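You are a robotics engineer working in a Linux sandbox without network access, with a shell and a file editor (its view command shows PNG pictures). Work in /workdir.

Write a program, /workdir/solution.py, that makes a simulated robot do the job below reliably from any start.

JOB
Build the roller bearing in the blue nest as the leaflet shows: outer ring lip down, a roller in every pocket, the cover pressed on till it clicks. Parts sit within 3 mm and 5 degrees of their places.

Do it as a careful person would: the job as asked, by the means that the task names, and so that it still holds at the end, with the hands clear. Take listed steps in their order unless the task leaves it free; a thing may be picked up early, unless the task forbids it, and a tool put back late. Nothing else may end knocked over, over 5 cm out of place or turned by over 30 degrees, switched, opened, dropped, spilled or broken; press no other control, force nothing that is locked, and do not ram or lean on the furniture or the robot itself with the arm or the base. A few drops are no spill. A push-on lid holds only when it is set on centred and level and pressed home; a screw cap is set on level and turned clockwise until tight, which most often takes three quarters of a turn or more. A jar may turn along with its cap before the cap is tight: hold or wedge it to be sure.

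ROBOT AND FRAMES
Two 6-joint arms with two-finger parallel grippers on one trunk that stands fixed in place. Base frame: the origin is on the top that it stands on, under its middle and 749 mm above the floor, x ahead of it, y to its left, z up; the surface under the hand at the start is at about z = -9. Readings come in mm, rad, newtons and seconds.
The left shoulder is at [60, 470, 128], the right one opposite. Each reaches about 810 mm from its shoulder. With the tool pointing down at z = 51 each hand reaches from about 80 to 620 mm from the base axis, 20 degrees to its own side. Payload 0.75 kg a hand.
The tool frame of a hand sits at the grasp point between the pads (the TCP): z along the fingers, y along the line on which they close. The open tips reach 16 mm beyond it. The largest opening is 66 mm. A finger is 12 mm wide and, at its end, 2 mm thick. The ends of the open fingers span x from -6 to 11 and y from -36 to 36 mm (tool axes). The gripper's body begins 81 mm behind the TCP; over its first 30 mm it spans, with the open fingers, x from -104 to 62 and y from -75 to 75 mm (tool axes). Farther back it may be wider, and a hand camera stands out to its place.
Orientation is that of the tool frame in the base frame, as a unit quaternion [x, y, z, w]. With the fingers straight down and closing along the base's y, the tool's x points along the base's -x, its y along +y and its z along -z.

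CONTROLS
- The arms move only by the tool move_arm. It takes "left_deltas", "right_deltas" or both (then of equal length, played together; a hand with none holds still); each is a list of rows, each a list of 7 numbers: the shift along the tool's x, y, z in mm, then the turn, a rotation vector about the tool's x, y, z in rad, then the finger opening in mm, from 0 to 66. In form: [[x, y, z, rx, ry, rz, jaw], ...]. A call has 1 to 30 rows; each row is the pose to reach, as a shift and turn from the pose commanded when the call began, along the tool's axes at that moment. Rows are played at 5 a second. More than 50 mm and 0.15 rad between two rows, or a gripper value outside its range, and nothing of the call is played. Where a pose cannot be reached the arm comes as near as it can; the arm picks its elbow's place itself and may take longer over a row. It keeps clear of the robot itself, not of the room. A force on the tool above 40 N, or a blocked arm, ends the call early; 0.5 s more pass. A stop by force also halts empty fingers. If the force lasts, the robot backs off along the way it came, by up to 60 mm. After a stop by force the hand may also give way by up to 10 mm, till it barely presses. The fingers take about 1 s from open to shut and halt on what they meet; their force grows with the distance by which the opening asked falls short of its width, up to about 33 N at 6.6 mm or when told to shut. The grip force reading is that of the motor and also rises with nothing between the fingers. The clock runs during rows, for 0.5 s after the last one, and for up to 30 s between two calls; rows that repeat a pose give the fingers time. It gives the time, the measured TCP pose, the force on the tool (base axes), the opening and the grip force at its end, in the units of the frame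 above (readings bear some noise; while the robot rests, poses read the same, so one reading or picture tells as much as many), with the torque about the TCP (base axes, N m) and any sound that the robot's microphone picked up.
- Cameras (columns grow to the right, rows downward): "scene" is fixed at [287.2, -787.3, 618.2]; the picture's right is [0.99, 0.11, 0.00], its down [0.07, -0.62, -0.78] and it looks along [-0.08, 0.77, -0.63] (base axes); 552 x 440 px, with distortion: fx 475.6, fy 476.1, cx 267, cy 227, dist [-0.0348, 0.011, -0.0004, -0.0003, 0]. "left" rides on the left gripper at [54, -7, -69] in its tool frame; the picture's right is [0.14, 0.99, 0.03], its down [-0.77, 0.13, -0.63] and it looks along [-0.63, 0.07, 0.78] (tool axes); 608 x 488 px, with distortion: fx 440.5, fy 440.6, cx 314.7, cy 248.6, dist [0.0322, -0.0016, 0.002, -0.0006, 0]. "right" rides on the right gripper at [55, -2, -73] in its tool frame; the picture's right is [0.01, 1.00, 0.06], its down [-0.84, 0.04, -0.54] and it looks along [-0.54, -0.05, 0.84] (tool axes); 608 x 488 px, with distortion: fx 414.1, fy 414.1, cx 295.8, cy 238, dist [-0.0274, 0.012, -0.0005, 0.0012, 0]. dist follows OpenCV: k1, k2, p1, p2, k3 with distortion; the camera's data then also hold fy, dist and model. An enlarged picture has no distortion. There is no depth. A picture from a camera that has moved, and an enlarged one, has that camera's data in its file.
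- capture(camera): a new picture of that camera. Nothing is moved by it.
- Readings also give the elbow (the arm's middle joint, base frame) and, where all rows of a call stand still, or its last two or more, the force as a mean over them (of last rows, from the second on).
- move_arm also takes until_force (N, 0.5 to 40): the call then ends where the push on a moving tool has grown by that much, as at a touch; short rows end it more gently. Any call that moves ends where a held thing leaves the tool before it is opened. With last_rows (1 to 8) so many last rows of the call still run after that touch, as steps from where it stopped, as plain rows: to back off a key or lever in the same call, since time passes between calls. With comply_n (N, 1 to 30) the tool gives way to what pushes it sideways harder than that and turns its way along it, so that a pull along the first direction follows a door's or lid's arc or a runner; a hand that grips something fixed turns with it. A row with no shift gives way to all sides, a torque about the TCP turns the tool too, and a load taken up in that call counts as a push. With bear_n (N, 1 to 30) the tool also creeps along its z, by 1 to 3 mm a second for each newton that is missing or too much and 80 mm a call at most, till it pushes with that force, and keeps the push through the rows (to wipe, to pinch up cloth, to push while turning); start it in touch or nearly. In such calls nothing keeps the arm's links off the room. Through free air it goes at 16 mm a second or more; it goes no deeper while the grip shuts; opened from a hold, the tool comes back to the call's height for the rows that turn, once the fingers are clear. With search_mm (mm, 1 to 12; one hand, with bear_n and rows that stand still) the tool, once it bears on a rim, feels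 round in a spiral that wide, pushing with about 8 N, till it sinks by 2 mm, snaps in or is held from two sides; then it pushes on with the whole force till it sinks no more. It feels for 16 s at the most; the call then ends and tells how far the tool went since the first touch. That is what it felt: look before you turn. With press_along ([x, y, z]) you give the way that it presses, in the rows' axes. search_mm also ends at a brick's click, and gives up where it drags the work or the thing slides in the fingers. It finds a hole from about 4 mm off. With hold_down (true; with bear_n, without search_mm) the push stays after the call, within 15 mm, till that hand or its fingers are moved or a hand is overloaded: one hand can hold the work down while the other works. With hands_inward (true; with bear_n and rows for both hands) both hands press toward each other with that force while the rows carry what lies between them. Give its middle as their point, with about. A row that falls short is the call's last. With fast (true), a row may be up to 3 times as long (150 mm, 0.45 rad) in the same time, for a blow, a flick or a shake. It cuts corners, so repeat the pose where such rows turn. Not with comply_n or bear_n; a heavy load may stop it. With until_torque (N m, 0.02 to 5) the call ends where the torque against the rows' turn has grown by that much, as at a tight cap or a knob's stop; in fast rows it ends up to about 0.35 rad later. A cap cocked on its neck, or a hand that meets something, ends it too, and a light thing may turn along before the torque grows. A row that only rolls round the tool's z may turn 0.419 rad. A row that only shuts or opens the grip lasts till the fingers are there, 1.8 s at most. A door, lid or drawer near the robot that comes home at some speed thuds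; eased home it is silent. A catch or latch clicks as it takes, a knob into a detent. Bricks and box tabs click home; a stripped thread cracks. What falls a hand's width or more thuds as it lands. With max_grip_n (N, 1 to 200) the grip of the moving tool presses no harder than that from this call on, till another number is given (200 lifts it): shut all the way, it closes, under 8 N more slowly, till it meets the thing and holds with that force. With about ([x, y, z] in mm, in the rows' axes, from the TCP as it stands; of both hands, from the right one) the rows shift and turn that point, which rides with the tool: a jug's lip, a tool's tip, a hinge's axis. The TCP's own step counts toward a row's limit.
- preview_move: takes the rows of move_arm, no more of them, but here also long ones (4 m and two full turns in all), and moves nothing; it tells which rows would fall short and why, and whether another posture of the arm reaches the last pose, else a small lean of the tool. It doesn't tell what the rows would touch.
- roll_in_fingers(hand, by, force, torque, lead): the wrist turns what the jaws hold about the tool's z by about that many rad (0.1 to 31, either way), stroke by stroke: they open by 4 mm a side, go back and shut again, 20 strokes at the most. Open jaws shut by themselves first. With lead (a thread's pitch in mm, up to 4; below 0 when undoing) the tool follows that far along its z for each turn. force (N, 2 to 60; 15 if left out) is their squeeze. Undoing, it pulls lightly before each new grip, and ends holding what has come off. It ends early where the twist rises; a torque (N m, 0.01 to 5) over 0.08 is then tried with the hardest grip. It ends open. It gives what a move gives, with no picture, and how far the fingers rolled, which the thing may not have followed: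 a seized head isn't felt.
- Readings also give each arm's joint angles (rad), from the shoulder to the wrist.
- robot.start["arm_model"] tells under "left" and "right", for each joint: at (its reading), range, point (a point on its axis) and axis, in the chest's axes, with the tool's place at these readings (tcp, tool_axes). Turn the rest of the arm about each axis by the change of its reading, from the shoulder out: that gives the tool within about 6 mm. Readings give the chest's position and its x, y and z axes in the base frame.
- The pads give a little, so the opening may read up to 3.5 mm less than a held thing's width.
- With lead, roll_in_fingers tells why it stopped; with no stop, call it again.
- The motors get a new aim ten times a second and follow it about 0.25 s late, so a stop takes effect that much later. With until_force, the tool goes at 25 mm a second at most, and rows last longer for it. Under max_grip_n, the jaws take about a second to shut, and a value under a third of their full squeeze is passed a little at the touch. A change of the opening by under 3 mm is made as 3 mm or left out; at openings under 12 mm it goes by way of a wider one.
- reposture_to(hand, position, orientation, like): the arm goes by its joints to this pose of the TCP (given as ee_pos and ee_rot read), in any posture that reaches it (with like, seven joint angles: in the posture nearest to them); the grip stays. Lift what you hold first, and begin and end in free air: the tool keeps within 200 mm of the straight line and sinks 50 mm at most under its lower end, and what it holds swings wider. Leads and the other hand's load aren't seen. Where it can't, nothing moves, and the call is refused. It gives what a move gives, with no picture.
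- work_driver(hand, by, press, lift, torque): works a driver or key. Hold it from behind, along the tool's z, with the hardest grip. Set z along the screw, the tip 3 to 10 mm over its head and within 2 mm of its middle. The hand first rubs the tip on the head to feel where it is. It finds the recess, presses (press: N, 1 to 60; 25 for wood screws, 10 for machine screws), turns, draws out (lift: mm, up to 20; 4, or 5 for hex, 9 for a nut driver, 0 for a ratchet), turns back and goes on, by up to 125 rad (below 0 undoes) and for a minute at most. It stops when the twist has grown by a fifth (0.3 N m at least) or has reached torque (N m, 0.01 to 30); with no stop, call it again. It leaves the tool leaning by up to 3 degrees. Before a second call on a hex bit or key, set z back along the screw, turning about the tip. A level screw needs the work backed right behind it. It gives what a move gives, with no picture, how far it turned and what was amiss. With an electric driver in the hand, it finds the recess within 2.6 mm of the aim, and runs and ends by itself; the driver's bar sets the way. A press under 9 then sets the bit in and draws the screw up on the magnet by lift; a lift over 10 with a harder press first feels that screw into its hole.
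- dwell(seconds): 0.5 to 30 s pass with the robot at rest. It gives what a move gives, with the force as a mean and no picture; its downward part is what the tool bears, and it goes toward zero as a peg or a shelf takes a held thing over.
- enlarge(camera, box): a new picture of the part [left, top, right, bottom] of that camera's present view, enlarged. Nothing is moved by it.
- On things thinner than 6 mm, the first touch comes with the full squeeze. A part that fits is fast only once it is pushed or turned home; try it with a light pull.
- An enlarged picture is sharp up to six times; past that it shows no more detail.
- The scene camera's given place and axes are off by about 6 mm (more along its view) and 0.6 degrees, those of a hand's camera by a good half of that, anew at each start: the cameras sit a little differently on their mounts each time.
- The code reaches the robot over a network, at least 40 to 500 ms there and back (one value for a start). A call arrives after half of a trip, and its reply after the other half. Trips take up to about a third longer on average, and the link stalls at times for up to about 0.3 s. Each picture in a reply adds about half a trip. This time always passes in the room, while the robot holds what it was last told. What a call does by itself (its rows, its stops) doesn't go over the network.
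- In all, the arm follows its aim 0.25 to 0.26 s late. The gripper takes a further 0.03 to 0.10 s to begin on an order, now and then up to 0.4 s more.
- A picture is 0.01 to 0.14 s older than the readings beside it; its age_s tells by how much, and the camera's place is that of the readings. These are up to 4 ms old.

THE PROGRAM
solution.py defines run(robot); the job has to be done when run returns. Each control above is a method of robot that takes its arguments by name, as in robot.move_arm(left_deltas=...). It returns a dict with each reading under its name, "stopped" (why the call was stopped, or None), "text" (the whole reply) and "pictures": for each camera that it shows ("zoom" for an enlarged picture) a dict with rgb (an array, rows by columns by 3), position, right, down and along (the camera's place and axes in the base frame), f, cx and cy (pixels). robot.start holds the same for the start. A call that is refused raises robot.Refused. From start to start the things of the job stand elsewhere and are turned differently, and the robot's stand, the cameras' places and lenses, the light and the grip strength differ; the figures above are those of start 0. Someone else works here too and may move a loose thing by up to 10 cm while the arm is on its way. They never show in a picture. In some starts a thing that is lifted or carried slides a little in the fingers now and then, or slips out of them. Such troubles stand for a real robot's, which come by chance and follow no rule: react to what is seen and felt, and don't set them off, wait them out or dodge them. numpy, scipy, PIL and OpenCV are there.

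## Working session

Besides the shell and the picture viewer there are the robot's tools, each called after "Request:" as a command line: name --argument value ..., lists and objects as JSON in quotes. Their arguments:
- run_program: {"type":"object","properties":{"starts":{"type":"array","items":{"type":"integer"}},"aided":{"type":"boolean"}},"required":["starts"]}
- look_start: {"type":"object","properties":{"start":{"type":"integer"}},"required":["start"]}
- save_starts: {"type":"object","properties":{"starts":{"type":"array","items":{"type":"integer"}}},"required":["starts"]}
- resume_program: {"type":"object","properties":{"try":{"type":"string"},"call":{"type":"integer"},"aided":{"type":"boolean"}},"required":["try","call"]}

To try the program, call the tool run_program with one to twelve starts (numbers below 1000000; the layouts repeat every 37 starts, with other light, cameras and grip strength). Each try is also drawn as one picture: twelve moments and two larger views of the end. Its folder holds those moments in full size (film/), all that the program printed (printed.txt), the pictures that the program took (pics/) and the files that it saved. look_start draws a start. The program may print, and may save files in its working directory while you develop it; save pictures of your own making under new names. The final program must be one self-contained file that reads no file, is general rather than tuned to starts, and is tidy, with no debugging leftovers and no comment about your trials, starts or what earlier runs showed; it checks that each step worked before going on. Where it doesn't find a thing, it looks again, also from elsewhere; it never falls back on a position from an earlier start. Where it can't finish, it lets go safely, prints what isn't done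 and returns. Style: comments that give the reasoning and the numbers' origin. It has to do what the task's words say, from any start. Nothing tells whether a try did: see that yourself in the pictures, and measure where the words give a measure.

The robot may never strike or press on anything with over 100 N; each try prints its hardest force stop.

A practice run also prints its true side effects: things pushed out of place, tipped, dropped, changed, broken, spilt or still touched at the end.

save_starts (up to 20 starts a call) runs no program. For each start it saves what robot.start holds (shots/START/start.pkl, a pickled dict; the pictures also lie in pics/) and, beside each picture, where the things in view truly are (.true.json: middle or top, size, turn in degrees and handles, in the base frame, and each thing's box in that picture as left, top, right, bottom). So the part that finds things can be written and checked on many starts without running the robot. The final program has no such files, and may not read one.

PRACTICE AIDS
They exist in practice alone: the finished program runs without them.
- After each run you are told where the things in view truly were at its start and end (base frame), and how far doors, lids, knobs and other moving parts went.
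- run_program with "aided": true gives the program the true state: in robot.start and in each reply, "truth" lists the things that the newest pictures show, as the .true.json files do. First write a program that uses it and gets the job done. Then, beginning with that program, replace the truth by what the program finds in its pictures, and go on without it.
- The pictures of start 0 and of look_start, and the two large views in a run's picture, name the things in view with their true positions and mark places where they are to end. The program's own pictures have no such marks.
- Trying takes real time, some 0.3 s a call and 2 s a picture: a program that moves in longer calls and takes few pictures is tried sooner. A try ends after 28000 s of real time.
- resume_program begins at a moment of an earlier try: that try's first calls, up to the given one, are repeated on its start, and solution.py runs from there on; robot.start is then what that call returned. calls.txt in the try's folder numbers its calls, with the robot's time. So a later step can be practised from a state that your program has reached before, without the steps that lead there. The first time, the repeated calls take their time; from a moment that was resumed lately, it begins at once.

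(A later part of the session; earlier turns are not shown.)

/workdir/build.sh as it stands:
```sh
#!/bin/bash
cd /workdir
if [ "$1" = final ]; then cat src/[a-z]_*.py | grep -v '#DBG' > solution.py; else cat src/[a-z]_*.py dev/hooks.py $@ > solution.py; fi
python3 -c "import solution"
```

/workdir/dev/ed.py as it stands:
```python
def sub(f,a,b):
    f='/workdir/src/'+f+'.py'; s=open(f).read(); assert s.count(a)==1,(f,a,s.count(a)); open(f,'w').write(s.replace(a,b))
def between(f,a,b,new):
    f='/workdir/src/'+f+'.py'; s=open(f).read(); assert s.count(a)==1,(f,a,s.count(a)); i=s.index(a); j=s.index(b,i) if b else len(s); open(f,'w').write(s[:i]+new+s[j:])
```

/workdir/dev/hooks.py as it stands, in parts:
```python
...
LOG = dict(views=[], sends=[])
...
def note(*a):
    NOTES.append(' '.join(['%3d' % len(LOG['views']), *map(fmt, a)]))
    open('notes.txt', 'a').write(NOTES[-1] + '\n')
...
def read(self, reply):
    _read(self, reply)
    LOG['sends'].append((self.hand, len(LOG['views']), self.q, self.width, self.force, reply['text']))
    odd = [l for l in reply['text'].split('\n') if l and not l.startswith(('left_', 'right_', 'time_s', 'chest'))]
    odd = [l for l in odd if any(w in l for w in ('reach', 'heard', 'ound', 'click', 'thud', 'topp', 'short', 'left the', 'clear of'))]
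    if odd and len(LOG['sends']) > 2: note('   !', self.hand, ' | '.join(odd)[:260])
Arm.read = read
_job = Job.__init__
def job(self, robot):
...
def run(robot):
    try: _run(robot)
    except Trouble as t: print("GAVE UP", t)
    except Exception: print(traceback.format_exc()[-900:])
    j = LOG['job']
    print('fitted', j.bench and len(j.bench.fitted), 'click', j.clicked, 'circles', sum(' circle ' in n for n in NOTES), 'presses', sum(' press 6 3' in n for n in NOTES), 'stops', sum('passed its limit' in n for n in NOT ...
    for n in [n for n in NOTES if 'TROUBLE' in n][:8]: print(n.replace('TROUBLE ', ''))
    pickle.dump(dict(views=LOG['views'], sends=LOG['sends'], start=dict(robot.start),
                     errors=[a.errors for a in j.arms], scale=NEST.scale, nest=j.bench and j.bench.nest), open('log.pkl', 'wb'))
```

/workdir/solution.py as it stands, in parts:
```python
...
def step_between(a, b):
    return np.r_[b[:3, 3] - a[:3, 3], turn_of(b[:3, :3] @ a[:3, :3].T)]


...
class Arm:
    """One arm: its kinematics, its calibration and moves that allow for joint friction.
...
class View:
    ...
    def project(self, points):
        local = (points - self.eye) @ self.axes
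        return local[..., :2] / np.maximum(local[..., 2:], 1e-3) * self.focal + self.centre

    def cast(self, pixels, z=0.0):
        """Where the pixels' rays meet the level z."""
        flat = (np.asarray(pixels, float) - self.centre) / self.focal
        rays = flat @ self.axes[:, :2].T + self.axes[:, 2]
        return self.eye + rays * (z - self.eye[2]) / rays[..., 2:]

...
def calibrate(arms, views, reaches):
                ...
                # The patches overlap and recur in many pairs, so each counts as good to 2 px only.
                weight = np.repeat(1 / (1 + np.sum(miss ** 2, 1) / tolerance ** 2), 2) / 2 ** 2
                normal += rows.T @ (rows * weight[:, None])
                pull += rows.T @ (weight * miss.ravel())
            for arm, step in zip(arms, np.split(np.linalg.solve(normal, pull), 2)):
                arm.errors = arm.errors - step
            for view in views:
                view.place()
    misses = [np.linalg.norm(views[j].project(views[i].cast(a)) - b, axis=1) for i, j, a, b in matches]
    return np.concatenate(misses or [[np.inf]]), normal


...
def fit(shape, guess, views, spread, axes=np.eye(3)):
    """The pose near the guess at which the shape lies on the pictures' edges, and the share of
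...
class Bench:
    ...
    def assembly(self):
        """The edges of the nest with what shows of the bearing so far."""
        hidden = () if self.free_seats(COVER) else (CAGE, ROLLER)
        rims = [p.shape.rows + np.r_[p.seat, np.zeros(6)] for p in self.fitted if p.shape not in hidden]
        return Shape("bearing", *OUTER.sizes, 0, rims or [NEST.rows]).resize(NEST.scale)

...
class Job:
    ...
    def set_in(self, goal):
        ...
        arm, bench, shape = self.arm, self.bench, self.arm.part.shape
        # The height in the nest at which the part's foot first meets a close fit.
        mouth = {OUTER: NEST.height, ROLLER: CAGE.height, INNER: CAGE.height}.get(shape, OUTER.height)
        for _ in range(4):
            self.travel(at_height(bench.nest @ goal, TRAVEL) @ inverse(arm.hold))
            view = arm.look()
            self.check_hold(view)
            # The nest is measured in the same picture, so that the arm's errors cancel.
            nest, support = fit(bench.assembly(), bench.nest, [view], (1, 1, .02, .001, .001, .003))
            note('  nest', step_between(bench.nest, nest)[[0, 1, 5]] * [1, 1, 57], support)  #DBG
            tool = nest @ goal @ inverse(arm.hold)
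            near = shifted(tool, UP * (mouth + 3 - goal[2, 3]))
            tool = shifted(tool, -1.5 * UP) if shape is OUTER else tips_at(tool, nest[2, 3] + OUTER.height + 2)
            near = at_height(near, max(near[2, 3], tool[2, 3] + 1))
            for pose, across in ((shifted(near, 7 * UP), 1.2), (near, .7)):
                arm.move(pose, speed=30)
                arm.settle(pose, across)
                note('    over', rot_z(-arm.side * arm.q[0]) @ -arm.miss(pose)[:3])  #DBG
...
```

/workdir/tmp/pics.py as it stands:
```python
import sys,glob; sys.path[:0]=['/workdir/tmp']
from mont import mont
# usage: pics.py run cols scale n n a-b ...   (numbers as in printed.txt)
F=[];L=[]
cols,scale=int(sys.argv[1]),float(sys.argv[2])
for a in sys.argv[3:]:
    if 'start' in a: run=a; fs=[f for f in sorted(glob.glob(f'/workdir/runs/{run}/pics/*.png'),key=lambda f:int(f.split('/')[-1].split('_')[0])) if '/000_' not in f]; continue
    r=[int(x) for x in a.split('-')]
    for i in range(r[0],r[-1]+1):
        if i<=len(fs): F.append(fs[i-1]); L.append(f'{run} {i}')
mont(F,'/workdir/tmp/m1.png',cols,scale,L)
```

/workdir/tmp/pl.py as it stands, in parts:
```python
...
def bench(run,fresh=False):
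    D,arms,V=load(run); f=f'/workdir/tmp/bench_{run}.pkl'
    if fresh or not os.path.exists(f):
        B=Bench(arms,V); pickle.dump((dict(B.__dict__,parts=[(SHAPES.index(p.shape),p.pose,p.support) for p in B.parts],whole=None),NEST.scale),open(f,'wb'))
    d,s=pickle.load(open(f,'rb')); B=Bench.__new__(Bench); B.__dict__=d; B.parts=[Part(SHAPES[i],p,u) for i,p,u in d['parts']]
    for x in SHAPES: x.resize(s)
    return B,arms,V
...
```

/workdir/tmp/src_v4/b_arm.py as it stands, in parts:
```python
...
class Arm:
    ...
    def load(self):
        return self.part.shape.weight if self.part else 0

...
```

```bash
cd /workdir && grep -n -B5 -A1 "do not get round" runs/02[5-8]*/notes.txt | grep -B5 -A1 "outer ring$" | cut -c1-200 | head -40; echo; grep -h -A3 "TAKE outer" runs/02[2-8]*/notes.txt | grep "at grip" | cut -c1-80; cat dev/lib.py | head -40
```

```text
runs/025_start0/notes.txt-14- 46 found roller [178.6 -311.5 0.0] 0.60
runs/025_start0/notes.txt-15- 49 TAKE outer ring [437.5 -140.6 -0.1] -> [286.2 -48.0 12.7] right 2.46 lean 0.00 roll [-25.00 -10.00]
runs/025_start0/notes.txt-16- 50   see [-0.3 -0.2 0.1] 0.92 0
runs/025_start0/notes.txt-17- 50   lip 0.92
runs/025_start0/notes.txt-18- 50   at grip [-1.8 -0.4 -3.4 -0.3 0.5 -0.3]
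runs/025_start0/notes.txt:19: 50 TROUBLE the fingers do not get round the outer ring
runs/025_start0/notes.txt-20- 56 found outer ring [437.5 -140.7 0.1] 0.60
--
runs/028_start0/notes.txt-14- 46 found roller [178.5 -311.5 -0.0] 0.63
runs/028_start0/notes.txt-15- 49 TAKE outer ring [437.5 -140.7 -0.0] -> [286.3 -48.0 12.8] right 2.46 lean 0.00 roll [-25.00 -10.00]
runs/028_start0/notes.txt-16- 50   see [-0.2 0.0 0.1] 0.93 0
runs/028_start0/notes.txt-17- 50   lip 0.92
runs/028_start0/notes.txt-18- 50   at grip [3.0 0.8 3.3 0.3 -0.3 -0.2]
runs/028_start0/notes.txt:19: 50 TROUBLE the fingers do not get round the outer ring
runs/028_start0/notes.txt-20- 56 found outer ring [437.2 -140.7 0.1] 0.80

 50   at grip [-0.2 0.3 -1.1 0.0 0.0 -0.3]
 62   at grip [-0.1 0.1 -0.4 0.0 -0.2 0.0]
 65   at grip [-0.1 -0.2 0.3 -0.0 -0.0 0.4]
 50   at grip [0.4 0.8 -0.1 0.1 0.2 -0.3]
 54   at grip [-0.1 0.7 0.5 -0.2 -0.0 -0.1]
 50   at grip [-0.5 0.3 -0.7 -0.6 0.1 0.7]
 54   at grip [0.4 0.2 -0.3 0.0 -0.2 -0.3]
 50   at grip [0.6 -0.1 -0.6 0.2 -0.1 -0.2]
 54   at grip [0.8 -0.3 -0.6 -0.3 -0.0 0.7]
 61   at grip [0.0 -0.3 0.6 -0.1 0.1 -0.0]
 50   at grip [-0.4 0.0 0.2 -0.0 -0.1 -0.2]
 50   at grip [0.1 -0.2 -1.2 -0.2 -0.0 -0.1]
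 50   at grip [-0.6 0.1 0.2 0.1 0.0 -0.3]
 50   at grip [-0.1 0.2 -0.0 0.3 0.4 0.6]
 50   at grip [-0.0 -1.0 0.2 -0.1 -0.1 -0.1]
 50   at grip [0.2 0.1 0.4 0.3 0.3 0.3]
 50   at grip [0.4 0.3 0.9 0.3 0.1 0.3]
 50   at grip [0.0 -0.2 -0.8 0.1 0.0 0.1]
 50   at grip [-0.3 0.3 -0.2 0.2 0.2 -0.4]
 54   at grip [-0.7 0.1 0.1 -0.3 -0.0 0.5]
 54   at grip [-0.7 0.2 -0.5 0.1 0.3 -0.2]
 54   at grip [-0.5 -0.1 -1.1 -0.2 -0.0 0.1]
 50   at grip [0.1 0.4 1.2 -0.1 0.2 -0.2]
 54   at grip [-0.7 -0.2 1.0 -0.1 -0.1 0.5]
 50   at grip [-0.3 -0.1 0.5 0.1 0.2 0.2]
 57   at grip [0.3 -0.8 0.8 0.0 0.2 0.0]
 54   at grip [0.0 -0.6 0.2 -0.1 0.2 0.0]
 50   at grip [-1.8 -0.4 -3.4 -0.3 0.5 -0.3]
 57   at grip [1.1 -1.4 1.4 0.1 -0.0 -0.1]
 50   at grip [-0.1 0.0 1.0 -0.2 -0.2 -0.2]
 50   at grip [-0.0 0.4 -1.0 0.1 0.1 0.2]
 50   at grip [0.2 0.1 0.8 -0.2 -0.2 -0.1]
 50   at grip [0.1 0.2 0.3 0.0 0.0 0.3]
 54   at grip [0.3 -0.4 0.3 0.1 0.0 0.2]
 50   at grip [0.2 0.4 0.1 0.0 -0.1 0.2]
 50   at grip [-0.2 0.9 -0.5 0.1 0.1 -0.3]
140   at grip [-0.6 0.3 -0.9 0.0 -0.0 -0.4]
 50   at grip [0.2 -0.8 0.9 0.1 -0.3 -0.1]
 50   at grip [0.1 -0.9 0.1 -0.2 0.0 -0.2]
 99   at grip [-0.4 0.2 -0.7 0.1 -0.1 0.0]
 54   at grip [0.5 -0.4 0.8 -0.2 -0.1 -0.1]
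 50   at grip [0.3 -0.7 0.1 -0.1 0.0 -0.1]
 50   at grip [0.7 -0.1 -1.2 0.1 -0.1 -0.1]
 57   at grip [0.4 0.4 0.1 0.1 0.0 0.2]
 50   at grip [0.8 -0.3 0.5 -0.2 -0.1 0.2]
 50   at grip [-0.4 0.2 0.2 -0.1 0.0 0.0]
 57   at grip [0.3 -0.7 -0.2 -0.3 0.0 -0.4]
 50   at grip [-0.4 -0.3 0.6 0.2 0.2 0.1]
 57   at grip [0.1 0.9 -1.0 -0.0 -0.2 -0.3]
 54   at grip [-0.6 -0.6 -0.0 -0.0 0.1 0.0]
 61   at grip [0.3 -0.2 -0.5 0.1 -0.1 -0.3]
 50   at grip [-0.0 -0.8 -1.2 0.0 0.1 -0.2]
 57   at grip [0.3 -0.7 0.1 0.1 -0.1 0.0]
 50   at grip [3.0 0.8 3.3 0.3 -0.3 -0.2]
 57   at grip [0.1 -0.2 0.0 0.0 -0.1 -0.0]
 50   at grip [-0.6 0.4 -0.8 0.1 0.1 -0.2]
 50   at grip [0.4 -0.4 1.1 -0.3 -0.1 -0.0]
 50   at grip [0.8 -0.6 0.4 -0.0 -0.1 0.4]
 54   at grip [0.0 -0.6 0.7 0.2 0.2 -0.1]
 50   at grip [-0.4 -0.6 0.4 -0.1 -0.0 0.2]
import glob,pickle,sys,time,types,numpy as np,cv2
sys.path[:0]=['/workdir/tmp']
from mont import mont,plot
np.set_printoptions(suppress=True,linewidth=200,precision=2)
S=types.ModuleType('S'); sys.modules['S']=S
for f in sorted(glob.glob('/workdir/src/[a-z]_*.py')): exec(compile(open(f).read(),f,'exec'),S.__dict__)
globals().update({k:v for k,v in S.__dict__.items() if not k.startswith('__')})
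class Fake: pass
def load(run,cal=True):
    D=pickle.load(open(f'/workdir/runs/{run}/data.pkl','rb')); r=Fake(); r.start=D['start']
    arms=[Arm(r,h) for h in('left','right')]; A=dict(zip(('left','right'),arms))
    if cal:
        for a,e in zip(arms,np.load(f'/workdir/tmp/cal_{run}.npy')): a.errors=e
    V=[View(A[h],p) for h,p in D['pics']]
    for a in arms: a.bench_tint=bench_tint([v for v in V if v.arm is a])
    return D,arms,V
RUNS=sorted([f.split('/')[-2] for f in glob.glob('/workdir/runs/01[34]_start*/data.pkl')],key=lambda r:int(r.split('start')[1]))
def load7(run):
    D=pickle.load(open(f'/workdir/runs/{run}/data.pkl','rb')); r=Fake(); r.start=D['start']
    arms=[Arm(r,h) for h in('left','right')]; A=dict(zip(('left','right'),arms))
    for a,e in zip(arms,np.load(f'/workdir/tmp/cal_{run}.npy')): a.errors=e
    V=[View(A[p['h']],p['pic']) for p in D['pics']]
    for v,p in zip(V,D['pics']): v.tag=p['tag']
    return D,arms,V
def note(*a): print(*[np.round(x,2).tolist() if isinstance(x,(np.ndarray,float,np.floating)) else x for x in a])
S.note=lambda *a:None
def log(run):
    D=pickle.load(open(f'/workdir/runs/{run}/log.pkl','rb')); r=Fake(); r.start=D['start']
    arms=[Arm(r,h) for h in('left','right')]; D['A']=dict(zip(('left','right'),arms))
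    for a,e in zip(arms,D['errors']): a.errors=e
    for s in SHAPES: s.resize(D['scale'])
    fs=[f for f in sorted(glob.glob(f'/workdir/runs/{run}/pics/*.png'),key=lambda f:int(f.split('/')[-1].split('_')[0])) if '/000_' not in f]
    def view(n):
        d=D['views'][n-1]; v=View(D['A'][d['hand']],dict(d['pic'],rgb=cv2.imread(fs[n-1])[...,::-1])); v.width=d['width']; v.info=d['info']; return v
    D['view']=view; D['arms']=arms
    for a in arms: a.bench_tint=bench_tint([view(n) for n in range(1,47) if D['views'][n-1]['hand']==a.hand])
    return D
```

```bash
cd /workdir && cat > tmp/sn.py <<'EOF'
import sys,pickle,numpy as np
sys.path.insert(0,'/workdir')
np.set_printoptions(suppress=True,precision=4,linewidth=200)
L=pickle.load(open(f'runs/{sys.argv[1]}/log.pkl','rb'))
import re
for h,n,q,w,f,t in L['sends']:
    if int(sys.argv[2])<=n<=int(sys.argv[3]):
        print(h,n,q,w,f,re.search(h+r'_ee_pos: (.*)',t).group(1))
EOF
python3 tmp/sn.py 028_start0 50 50
```

```text
right 50 [ 0.806   0.525   1.4152  0.0259  1.2111 -0.4387] 20.7 [0.9 1.5 4.5] [388.7, -120.5, 49.7]
right 50 [ 0.8053  0.5367  1.4273  0.0236  1.1857 -0.4363] 20.7 [0.4 0.2 2.9] [389.5, -120.8, 40.7]
right 50 [ 0.8026  0.5494  1.4381  0.026   1.1619 -0.4377] 20.7 [0.6 1.3 4. ] [390.3, -121.3, 31.6]
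right 50 [ 0.8048  0.5689  1.4391  0.0206  1.1463 -0.432 ] 20.7 [ 0.2 -0.7  3.5] [390.8, -120.7, 21.9]
right 50 [ 0.8082  0.5681  1.4409  0.0208  1.1351 -0.426 ] 20.7 [0.1 0.5 2.2] [390.8, -118.3, 21.8]
right 50 [ 0.808   0.5585  1.4494  0.0207  1.1362 -0.4305] 20.7 [ 9.8 11.2 -3.3] [389.5, -119.8, 24.1]
right 50 [ 0.8088  0.5693  1.4509  0.019   1.1363 -0.4264] 20.7 [-5.  -5.1  1.2] [388.3, -121.0, 18.5]
right 50 [ 0.8066  0.558   1.4499  0.0211  1.1382 -0.4321] 20.7 [ 8.1  8.  -4.3] [389.6, -120.6, 24.2]
right 50 [ 0.8069  0.5707  1.4519  0.0198  1.138  -0.4286] 20.7 [-7.7 -6.9  1.2] [388.3, -122.1, 17.6]
right 50 [ 0.8037  0.5633  1.438   0.0224  1.1406 -0.4354] 20.7 [ 3.9  5.  -3.8] [392.4, -119.3, 24.9]
right 50 [ 0.8032  0.5596  1.4423  0.0221  1.1379 -0.4314] 20.7 [ 8.8  9.7 -3. ] [392.3, -119.9, 25.5]
right 50 [ 0.8031  0.4987  1.3916  0.0206  1.2578 -0.4303] 20.7 [ 1.5  1.9 -6.8] [390.1, -122.4, 69.0]
right 50 [0.5227 0.4314 1.1383 0.0186 2.1047 0.0207] 66.0 [ 1.6  2.4 -3.7] [386.0, -278.5, 203.9]
```

```bash
cd /workdir && cp -r src tmp/src_v5 && python3 - <<'EOF'
import sys; sys.path.insert(0,'dev')
from ed import *
sub('d_calib','''    misses = [np.linalg.norm(views[j].project(views[i].cast(a)) - b, axis=1) for i, j, a, b in matches]
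    return np.concatenate(misses or [[np.inf]]), normal
''','')
sub('h_job','''            nest, support = fit(bench.assembly(), bench.nest, [view], (1, 1, .02, .001, .001, .003))
            note('  nest', step_between(bench.nest, nest)[[0, 1, 5]] * [1, 1, 57], support)  #DBG''','''            nest = fit(bench.assembly(), bench.nest, [view], (1, 1, .02, .001, .001, .003))[0]
            note('  nest', step_between(bench.nest, nest)[[0, 1, 5]] * [1, 1, 57])  #DBG''')
s=open('dev/hooks.py').read()
s=s.replace("_job = Job.__init__","""_follow = Arm.follow
LOG['follows'] = []
def follow(self, path, hold=1, free=True, **o):
    before, q0 = self.slack.copy(), self.q.copy()
    r = _follow(self, path, hold, free, **o)
    LOG['follows'].append((self.hand, free, r, len(path), before, self.slack.copy(), q0, path[-1], self.q.copy(), self.load, np.copy(getattr(self, 'grit', 1))))
    return r
Arm.follow = follow
_job = Job.__init__""").replace("sends=LOG['sends'],","sends=LOG['sends'], follows=LOG['follows'],")
open('dev/hooks.py','w').write(s)
EOF
./build.sh; grep -c drops solution.py
```

```text
0
```

Request:
run_program --starts '[37,42,43,49,53,59,61,65,68,71,72,74]'

```text
start 37: the program ran to its end; ended at 1183 s after 522 calls; force stops 0; side effects: none; picture: runs/029_start37/film.png
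truly, at the start (base frame, mm): 
truly, at the end (base frame, mm): 
The bearing is built.
fitted 14 click True circles 4 presses 1 stops 0

start 42: the program ran to its end; ended at 808 s after 453 calls; force stops 0; side effects: none; picture: runs/029_start42/film.png
truly, at the start (base frame, mm): 
truly, at the end (base frame, mm): 
The bearing is built.
fitted 14 click True circles 0 presses 0 stops 0
 62 the roller is not where it was seen

start 43: the program ran to its end; ended at 969 s after 494 calls; force stops 0; side effects: none; picture: runs/029_start43/film.png
truly, at the start (base frame, mm): outer ring middle [17.0, 162.0, 7.0], turned -74.0 degrees; brass cage middle [-72.0, 329.0, 5.0], turned -1.0 degrees; bearing roller middle [248.0, -197.0, 13.0], turned 155.0 degrees; bearing roller middle [369.0, 120.0, 3.0], turned 35.0 degrees; bearing roller middle [187.0, 83.0, 15.0], turned -110.0 degrees; bearing roller middle [332.0, -224.0, 3.0], turned -113.0 degrees; bearing roller middle [392.0, -189.0, 3.0], turned -29.0 degrees; bearing roller middle [85.0, 66.0, 3.0], turned -134.0 degrees; bearing roller middle [55.0, -214.0, 3.0], turned 144.0 degrees; bearing roller middle [320.0, -107.0, 3.0], turned 68.0 degrees; bearing roller middle [314.0, 19.0, 3.0], turned -73.0 degrees; bearing roller middle [338.0, -22.0, 3.0], turned -41.0 degrees; inner ring middle [215.0, 205.0, 7.0], turned 28.0 degrees; brass cage cover middle [435.0, 227.0, 5.0], turned 43.0 degrees; leaflet middle [543.0, -125.0, 118.0], turned -76.0 degrees; wooden rest middle [434.0, 232.0, -3.0], turned -129.0 degrees
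truly, at the end (base frame, mm): outer ring middle [206.0, 44.0, 19.0], turned -52.0 degrees; brass cage middle [206.0, 43.0, 16.0], turned 67.0 degrees; bearing roller middle [192.0, 11.0, 18.0], turned -173.0 degrees; bearing roller middle [179.0, 67.0, 18.0], turned 24.0 degrees; bearing roller middle [198.0, 78.0, 18.0], turned -90.0 degrees; bearing roller middle [175.0, 25.0, 18.0], turned -75.0 degrees; bearing roller middle [170.0, 47.0, 18.0], turned 4.0 degrees; bearing roller middle [237.0, 62.0, 18.0], turned -144.0 degrees; bearing roller middle [242.0, 40.0, 18.0], turned 126.0 degrees; bearing roller middle [233.0, 20.0, 18.0], turned 77.0 degrees; bearing roller middle [220.0, 76.0, 18.0], turned -87.0 degrees; bearing roller middle [214.0, 9.0, 18.0], turned -15.0 degrees; inner ring middle [206.0, 43.0, 19.0], turned 6.0 degrees; brass cage cover middle [206.0, 43.0, 32.0], turned -89.0 degrees; roller holder middle [223.0, -200.0, -1.0], turned -81.0 degrees; wooden rest middle [434.0, 233.0, -3.0], turned -129.0 degrees
The bearing is built.
fitted 14 click True circles 3 presses 0 stops 0
 94 the inner ring is not where it was seen

start 49: the program ran to its end; ended at 871 s after 459 calls; force stops 0; side effects: none; picture: runs/029_start49/film.png
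truly, at the start (base frame, mm): 
truly, at the end (base frame, mm): 
The bearing is built.
fitted 14 click True circles 1 presses 0 stops 0

start 53: the program ran to its end; ended at 908 s after 482 calls; force stops 0; side effects: none; picture: runs/029_start53/film.png
truly, at the start (base frame, mm): 
truly, at the end (base frame, mm): 
The bearing is built.
fitted 14 click True circles 7 presses 0 stops 0

start 59: the program did not end by itself; ended at 157 s after 98 calls; force stops 0; side effects: none; picture: runs/029_start59/film.png
truly, at the start (base frame, mm): 
truly, at the end (base frame, mm):

start 61: the program ran to its end; ended at 897 s after 484 calls; force stops 0; side effects: none; picture: runs/029_start61/film.png
truly, at the start (base frame, mm): 
truly, at the end (base frame, mm): 
The bearing is built.
fitted 14 click True circles 3 presses 0 stops 0

start 65: the program ran to its end; ended at 1345 s after 634 calls; force stops 0; side effects: none; picture: runs/029_start65/film.png
truly, at the start (base frame, mm): outer ring middle [222.0, 187.0, 15.0], turned 172.0 degrees; brass cage middle [201.0, 299.0, 13.0], turned 142.0 degrees; bearing roller middle [422.0, -461.0, 11.0], turned -29.0 degrees; bearing roller middle [430.0, -51.0, 11.0], turned -75.0 degrees; bearing roller middle [443.0, -300.0, 11.0], turned 111.0 degrees; bearing roller middle [66.0, -270.0, 11.0], turned 22.0 degrees; bearing roller middle [334.0, -512.0, 11.0], turned -7.0 degrees; bearing roller middle [287.0, 62.0, 11.0], turned -171.0 degrees; bearing roller middle [283.0, 19.0, 7.0], turned 90.0 degrees; bearing roller middle [172.0, -79.0, 7.0], turned -89.0 degrees; bearing roller middle [194.0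, -257.0, 11.0], turned 37.0 degrees; bearing roller middle [383.0, -71.0, 11.0], turned 60.0 degrees; inner ring middle [415.0, -116.0, 15.0], turned -15.0 degrees; brass cage cover middle [464.0, 183.0, 14.0], turned 117.0 degrees; roller holder middle [296.0, -315.0, 7.0], turned -91.0 degrees; wooden rest middle [463.0, 187.0, 5.0], turned -57.0 degrees
truly, at the end (base frame, mm): outer ring middle [269.0, -64.0, 27.0], turned 133.0 degrees; brass cage middle [269.0, -64.0, 25.0], turned 135.0 degrees; bearing roller middle [237.0, -80.0, 26.0], turned 30.0 degrees; bearing roller middle [275.0, -100.0, 26.0], turned -62.0 degrees; bearing roller middle [295.0, -90.0, 26.0], turned 141.0 degrees; bearing roller middle [253.0, -96.0, 26.0], turned -6.0 degrees; bearing roller middle [244.0, -38.0, 26.0], turned 68.0 degrees; bearing roller middle [264.0, -28.0, 26.0], turned -167.0 degrees; bearing roller middle [286.0, -31.0, 26.0], turned -62.0 degrees; bearing roller middle [302.0, -47.0, 26.0], turned 75.0 degrees; bearing roller middle [305.0, -70.0, 26.0], turned 51.0 degrees; bearing roller middle [234.0, -58.0, 26.0], turned 73.0 degrees; inner ring middle [270.0, -64.0, 27.0], turned 11.0 degrees; brass cage cover middle [269.0, -64.0, 41.0], turned 105.0 degrees; roller holder middle [296.0, -315.0, 7.0], turned -91.0 degrees; wooden rest middle [462.0, 188.0, 5.0], turned -58.0 degrees
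The bearing is built.
fitted 14 click True circles 3 presses 1 stops 0
 53 the cage slipped out of the fingers
 78 the fingers did not close on the roller
105 the roller is not where it was seen

start 68: the program ran to its end; ended at 954 s after 514 calls; force stops 0; side effects: none; picture: runs/029_start68/film.png
truly, at the start (base frame, mm): 
truly, at the end (base frame, mm): 
The bearing is built.
fitted 14 click True circles 2 presses 0 stops 0
 50 the outer ring slipped out of the fingers
 60 the cage slipped out of the fingers

start 71: the program ran to its end; ended at 1146 s after 505 calls; force stops 0; side effects: none; picture: runs/029_start71/film.png
truly, at the start (base frame, mm): 
truly, at the end (base frame, mm): 
The bearing is built.
fitted 14 click True circles 7 presses 0 stops 0

start 72: the program ran to its end; ended at 2767 s after 1438 calls; force stops 0; side effects: none; picture: runs/029_start72/film.png
truly, at the start (base frame, mm): 
truly, at the end (base frame, mm): 
Stopped because no loose roller was found. Not done: 1 x roller, 1 x cover, 1 x inner ring, the click.
fitted 11 click False circles 1 presses 0 stops 0
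 77 the lying roller slipped out of the fingers
107 the roller slipped out of the fingers
148 no loose roller was found
189 no loose roller was found
230 no loose roller was found
271 no loose roller was found
312 no loose roller was found
353 no loose roller was found

start 74: the program ran to its end; ended at 906 s after 457 calls; force stops 0; side effects: none; picture: runs/029_start74/film.png
truly, at the start (base frame, mm): 
truly, at the end (base frame, mm): 
The bearing is built.
fitted 14 click True circles 1 presses 0 stops 0
```

```bash
cd /workdir && ls runs/029_start59; cat runs/029_start59/printed.txt | tail; tail -5 runs/029_start59/calls.txt | cut -c1-200; cat runs/029_start59/notes.txt; dmesg 2>/dev/null | tail -5; free -m; df -h /workdir | tail -1; cat /sys/fs/cgroup/memory.events /sys/fs/cgroup/memory.max /sys/fs/cgroup/memory.peak 2>/dev/null
```

```text
calls.txt
film
film.png
pics
printed.txt
solution.py
94 146.1 s move_arm
95 146.3 s capture
96 151.0 s move_arm
97 151.1 s capture
98 156.7 s move_arm
               total        used        free      shared  buff/cache   available
Mem:            3984         372        3553          13         303        3612
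Swap:              0           0           0
/dev/vda        252G  9.6G   72G  12% /cat: runs/029_start59/notes.txt: No such file or directory
```

```bash
cd /workdir && cat tmp/n.sh; tmp/n.sh 029_start72 46 49 | cut -c1-170;  tmp/n.sh 029_start72 104 200 | cut -c1-170 | head -90
```

```text
#!/bin/bash
# n.sh RUN from to [width]
awk -v a=$2 -v b=$3 '$1>=a && $1<=b' /workdir/runs/$1/notes.txt | grep -v " over \|lower\|pockets\|bearing\|inspect\|nest\|hold\|found [oci]" | sed 's/the force on the tool passed its limit//; s/(the readings.*//; s/; the commanded.*//' | cut -c1-${4:-125}
 46 found roller [413.2 -71.9 0.0] 0.71
 46 found roller [439.0 -119.7 0.0] 0.66
 46 found roller [336.4 -98.2 0.2] 0.66
 46 found roller [296.5 -454.9 -0.0] 0.63
 46 found roller [415.4 -275.3 0.0] 0.61
 46 found roller [158.6 -249.6 0.0] 0.57
 46 found roller [395.1 82.3 -0.0] 0.57
 46 found lying roller [352.8 -55.8 -0.0] 0.55
 46 found roller [154.4 -202.8 0.0] 0.55
 46 found lying roller [266.2 -143.6 -0.0] 0.40
 49 TAKE outer ring [223.5 294.2 0.0] -> [258.4 -59.1 12.3] left 5.03 lean 12.00 roll [0.00 49.00]
106 found roller [136.0 -269.2 0.0] 0.80
106 TAKE roller [136.0 -269.2 0.0] -> [269.3 -26.0 15.5] right 2.95 lean 0.00 roll [4.00 -8.00]
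107   see [0.0 0.4 0.0] 0.86 0.00
107   at grip [0.3 -0.0 0.2 -0.1 -0.0 -0.1]
107   shut -1.83
107    ! right stopped in row 7 (right hand): the held thing left the tool
107 TROUBLE the roller slipped out of the fingers
113   way [12 12 11.84 -11.51 -11.51]
129   way [12 12 -9.52 -11.20 -11.20]
148 TROUBLE no loose roller was found
154   way [12 12 -11.55 -11.55 -20.92]
171   way [12 12 6.85 -11.23 -11.23]
189 TROUBLE no loose roller was found
195   way [12 12 0.07 -10.15 -10.15]
```

View /workdir/runs/029_start72/film.png

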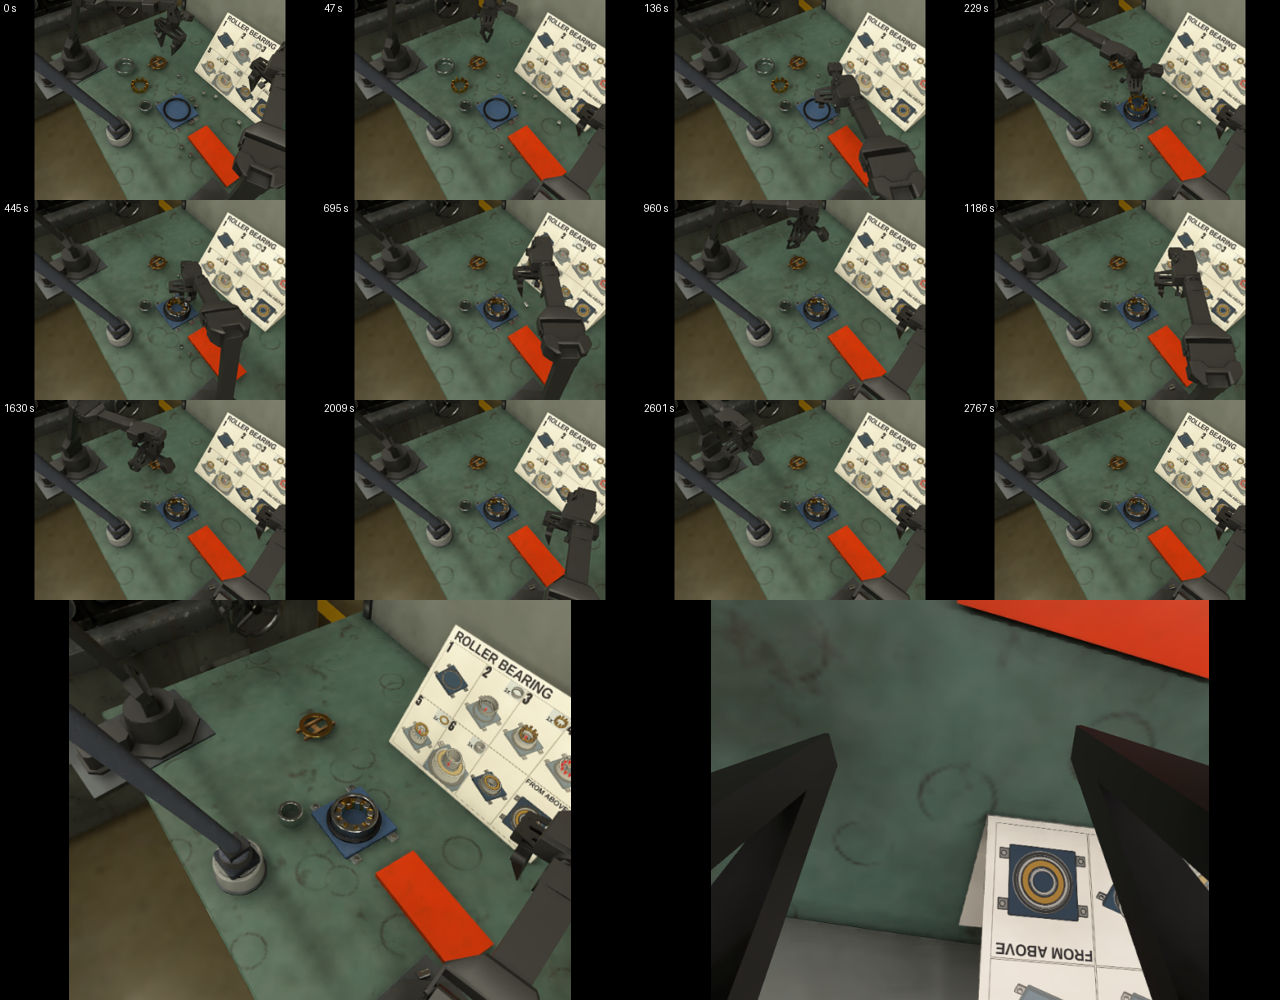

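```bash
cd /workdir && tmp/n.sh 029_start72 100 107 | cut -c1-170; python3 tmp/pics.py 3 .8 029_start72 107-113
```

```text
102 found lying roller [140.0 -279.6 -0.0] 0.50
102 upright costs 4.30
102 TAKE lying roller [140.0 -279.6 -0.0] -> [140.0 -280.0 11.2] right 4.30 lean 42.00 roll [145.00 -19.00]
103   see [-0.1 0.2 0.0] 0.79 0.00
103   at grip [-0.3 0.5 1.1 0.6 0.2 0.5]
103   shut -1.33
103   put down [0.1 0.9 0.5 -0.1 -0.2 0.1]
106 found roller [136.0 -269.2 0.0] 0.80
106 TAKE roller [136.0 -269.2 0.0] -> [269.3 -26.0 15.5] right 2.95 lean 0.00 roll [4.00 -8.00]
107   see [0.0 0.4 0.0] 0.86 0.00
107   at grip [0.3 -0.0 0.2 -0.1 -0.0 -0.1]
107   shut -1.83
107    ! right stopped in row 7 (right hand): the held thing left the tool
107 TROUBLE the roller slipped out of the fingers
```

View /workdir/tmp/m1.png

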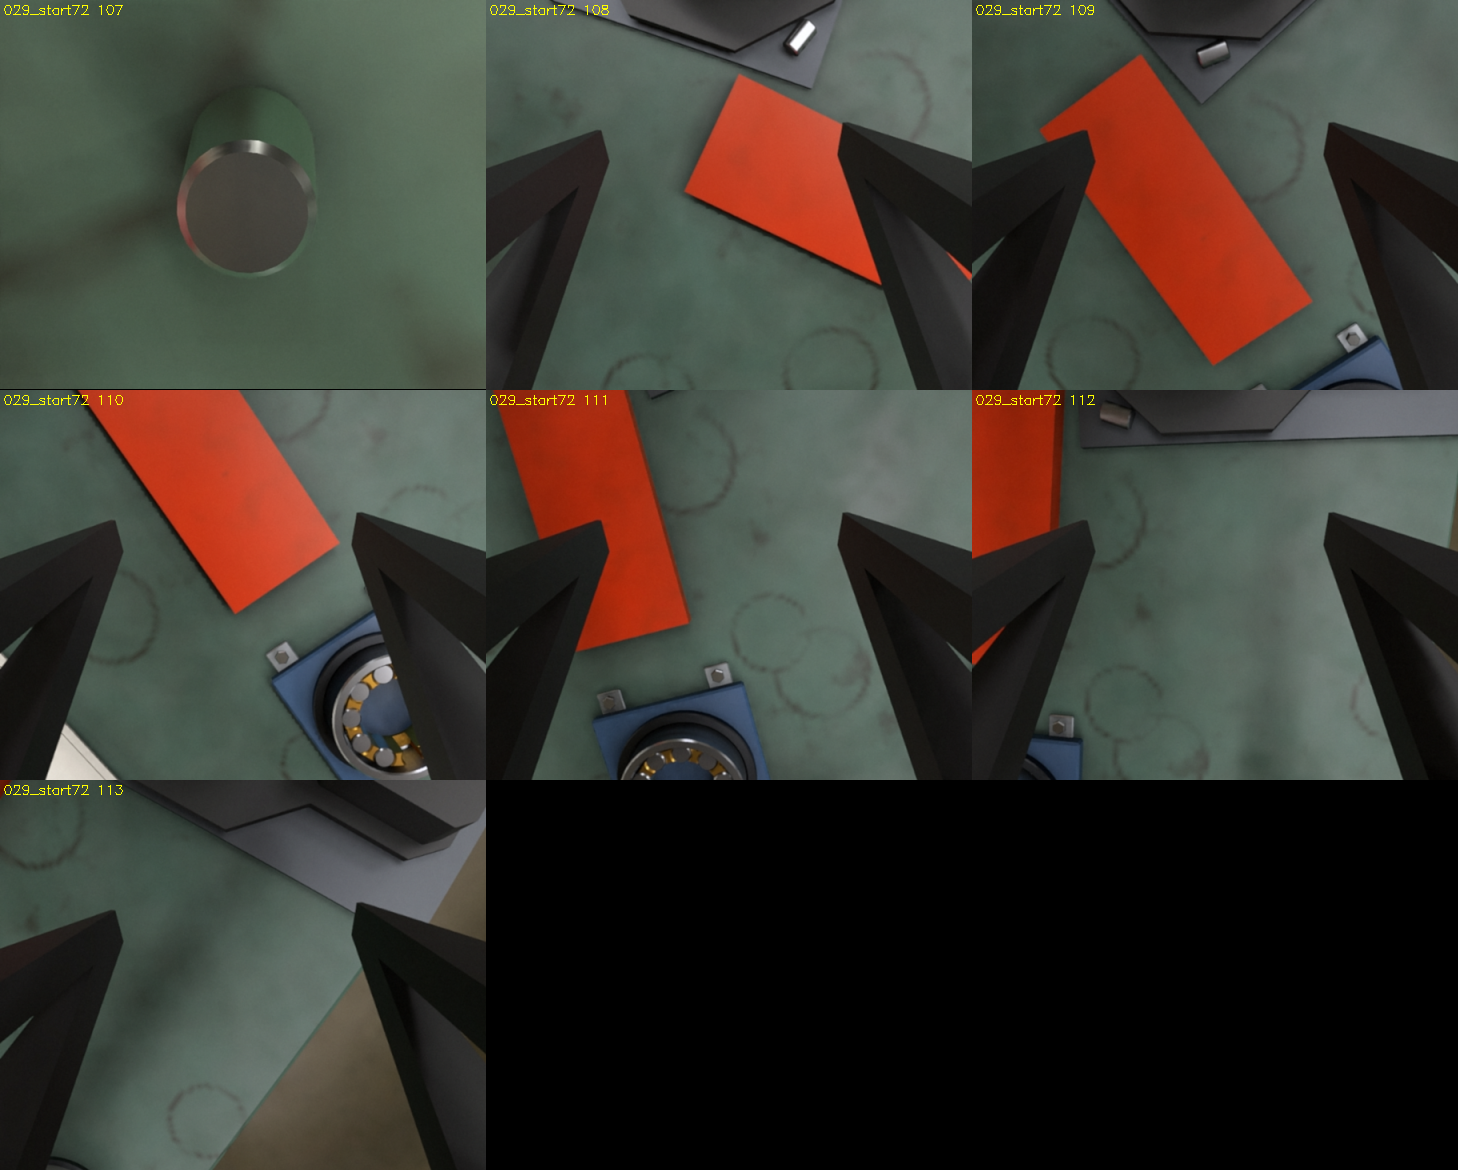

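Request:
save_starts --starts '[59]'

```text
shots/59: start.pkl, 
```

```bash
cd /workdir && ls runs/029_start59/pics | head -8; ls runs/029_start59/pics | wc -l; cat runs/029_start59/pics/$(ls runs/029_start59/pics | grep json | tail -1); ls -la --time-style=full-iso runs/029_start59 runs/029_start59/pics | tail -12;  ls -la --time-style=full-iso runs/029_start*/printed.txt; ls -la --time-style=full-iso runs/029_start59/; cat tmp/ins.py
```

```text
000_left.json
000_left.png
000_right.json
000_right.png
000_scene.json
000_scene.png
005_left.json
005_left.png
98
{"position": [287.1, -88.2, 233.4], "right": [0.9979, -0.0158, 0.0629], "down": [-0.0498, -0.8089, 0.5858], "along": [0.0416, -0.5878, -0.808], "f": 472.0, "cx": 319.5, "cy": 247.9, "fy": 471.8, "dist": [0.0024, -0.0031, 0.0017, -0.0008, 0], "model": "radial", "age_s": 0.031}-rw-r--r-- 1 agent agent    274 1970-01-01 00:00:00.000000000 +0000 104_right.json
-rw-r--r-- 1 agent agent 422153 1970-01-01 00:00:00.000000000 +0000 104_right.png
-rw-r--r-- 1 agent agent    277 1970-01-01 00:00:00.000000000 +0000 107_right.json
-rw-r--r-- 1 agent agent 409018 1970-01-01 00:00:00.000000000 +0000 107_right.png
-rw-r--r-- 1 agent agent    276 1970-01-01 00:00:00.000000000 +0000 109_right.json
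-rw-r--r-- 1 agent agent 398338 1970-01-01 00:00:00.000000000 +0000 109_right.png
-rw-r--r-- 1 agent agent    274 1970-01-01 00:00:00.000000000 +0000 113_right.json
-rw-r--r-- 1 agent agent 406706 1970-01-01 00:00:00.000000000 +0000 113_right.png
-rw-r--r-- 1 agent agent    275 1970-01-01 00:00:00.000000000 +0000 115_right.json
-rw-r--r-- 1 agent agent 398055 1970-01-01 00:00:00.000000000 +0000 115_right.png
-rw-r--r-- 1 agent agent    276 1970-01-01 00:00:00.000000000 +0000 118_right.json
-rw-r--r-- 1 agent agent 396545 1970-01-01 00:00:00.000000000 +0000 118_right.png
-rw-r--r-- 1 agent agent  71 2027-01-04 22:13:33.611497167 +0000 runs/029_start37/printed.txt
-rw-r--r-- 1 agent agent 111 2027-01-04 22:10:03.447488303 +0000 runs/029_start42/printed.txt
-rw-r--r-- 1 agent agent 115 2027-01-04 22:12:22.551494170 +0000 runs/029_start43/printed.txt
-rw-r--r-- 1 agent agent  71 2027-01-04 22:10:30.143489429 +0000 runs/029_start49/printed.txt
-rw-r--r-- 1 agent agent  71 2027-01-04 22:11:47.871492707 +0000 runs/029_start53/printed.txt
-rw-r--r-- 1 agent agent   0 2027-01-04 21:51:05.999399461 +0000 runs/029_start59/printed.txt
-rw-r--r-- 1 agent agent  71 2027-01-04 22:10:00.667488186 +0000 runs/029_start61/printed.txt
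-rw-r--r-- 1 agent agent 195 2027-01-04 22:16:10.443503782 +0000 runs/029_start65/printed.txt
-rw-r--r-- 1 agent agent 157 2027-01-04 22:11:50.815492831 +0000 runs/029_start68/printed.txt
-rw-r--r-- 1 agent agent  71 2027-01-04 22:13:46.687497719 +0000 runs/029_start71/printed.txt
-rw-r--r-- 1 agent agent 423 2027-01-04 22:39:34.736030161 +0000 runs/029_start72/printed.txt
-rw-r--r-- 1 agent agent  71 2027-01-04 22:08:57.551485524 +0000 runs/029_start74/printed.txt
total 1196
drwxr-xr-x   4 agent agent    4096 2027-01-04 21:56:17.499453466 +0000 .
drwxr-xr-x 137 agent agent    4096 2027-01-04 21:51:48.015442099 +0000 ..
-rw-r--r--   1 agent agent    1839 1970-01-01 00:00:00.000000000 +0000 calls.txt
drwxr-xr-x   2 agent agent    4096 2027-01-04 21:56:16.555453426 +0000 film
-rw-r--r--   1 agent agent 1113654 1970-01-01 00:00:00.000000000 +0000 film.png
drwxr-xr-x   2 agent agent    4096 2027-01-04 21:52:55.487140993 +0000 pics
-rw-r--r--   1 agent agent       0 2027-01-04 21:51:05.999399461 +0000 printed.txt
-rw-r--r--   1 agent agent   89021 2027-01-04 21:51:05.549520109 +0000 solution.py
import sys,warnings; sys.path[:0]=['/workdir/dev']; warnings.simplefilter('ignore')
from lib import *
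def bench_of(run,upto):
    D=log(run); V=[D['view'](n) for n in range(1,47)]
    ts,fn=S.Bench.take_stock,S.Bench.find_nest
    S.Bench.take_stock=lambda *a:None; S.Bench.find_nest=lambda s,v:D['nest'].copy(); B=Bench(D['arms'],V); S.Bench.take_stock,S.Bench.find_nest=ts,fn
    B.nest=D['nest'].copy()
    B.fitted=[Part(sh,B.seat_pose(s),seat=s) for sh in SEATS for s in SEATS[sh]][:upto]
    return D,B
if __name__=='__main__':
  D,B=bench_of('025_start34',2); B.count_rollers(D['view'](123)); S.note=note; print(B.nest[:3,3])
  for a,b in ((107,112),(124,128),(160,165),(268,272)):
    t=time.time(); B.parts=[]; B.take_stock([D['view'](n) for n in range(a,b+1)],grid_round(B.nest[:3,3],60)); print(a,round(time.time()-t))
    for p in B.parts[:1]:
        m=plan_aside(B,D['arms'],p); print(m.cost,m.arm.hand,m.grip.tool[2,:2],m.grip.scoop is not None,round(time.time()-t))
```

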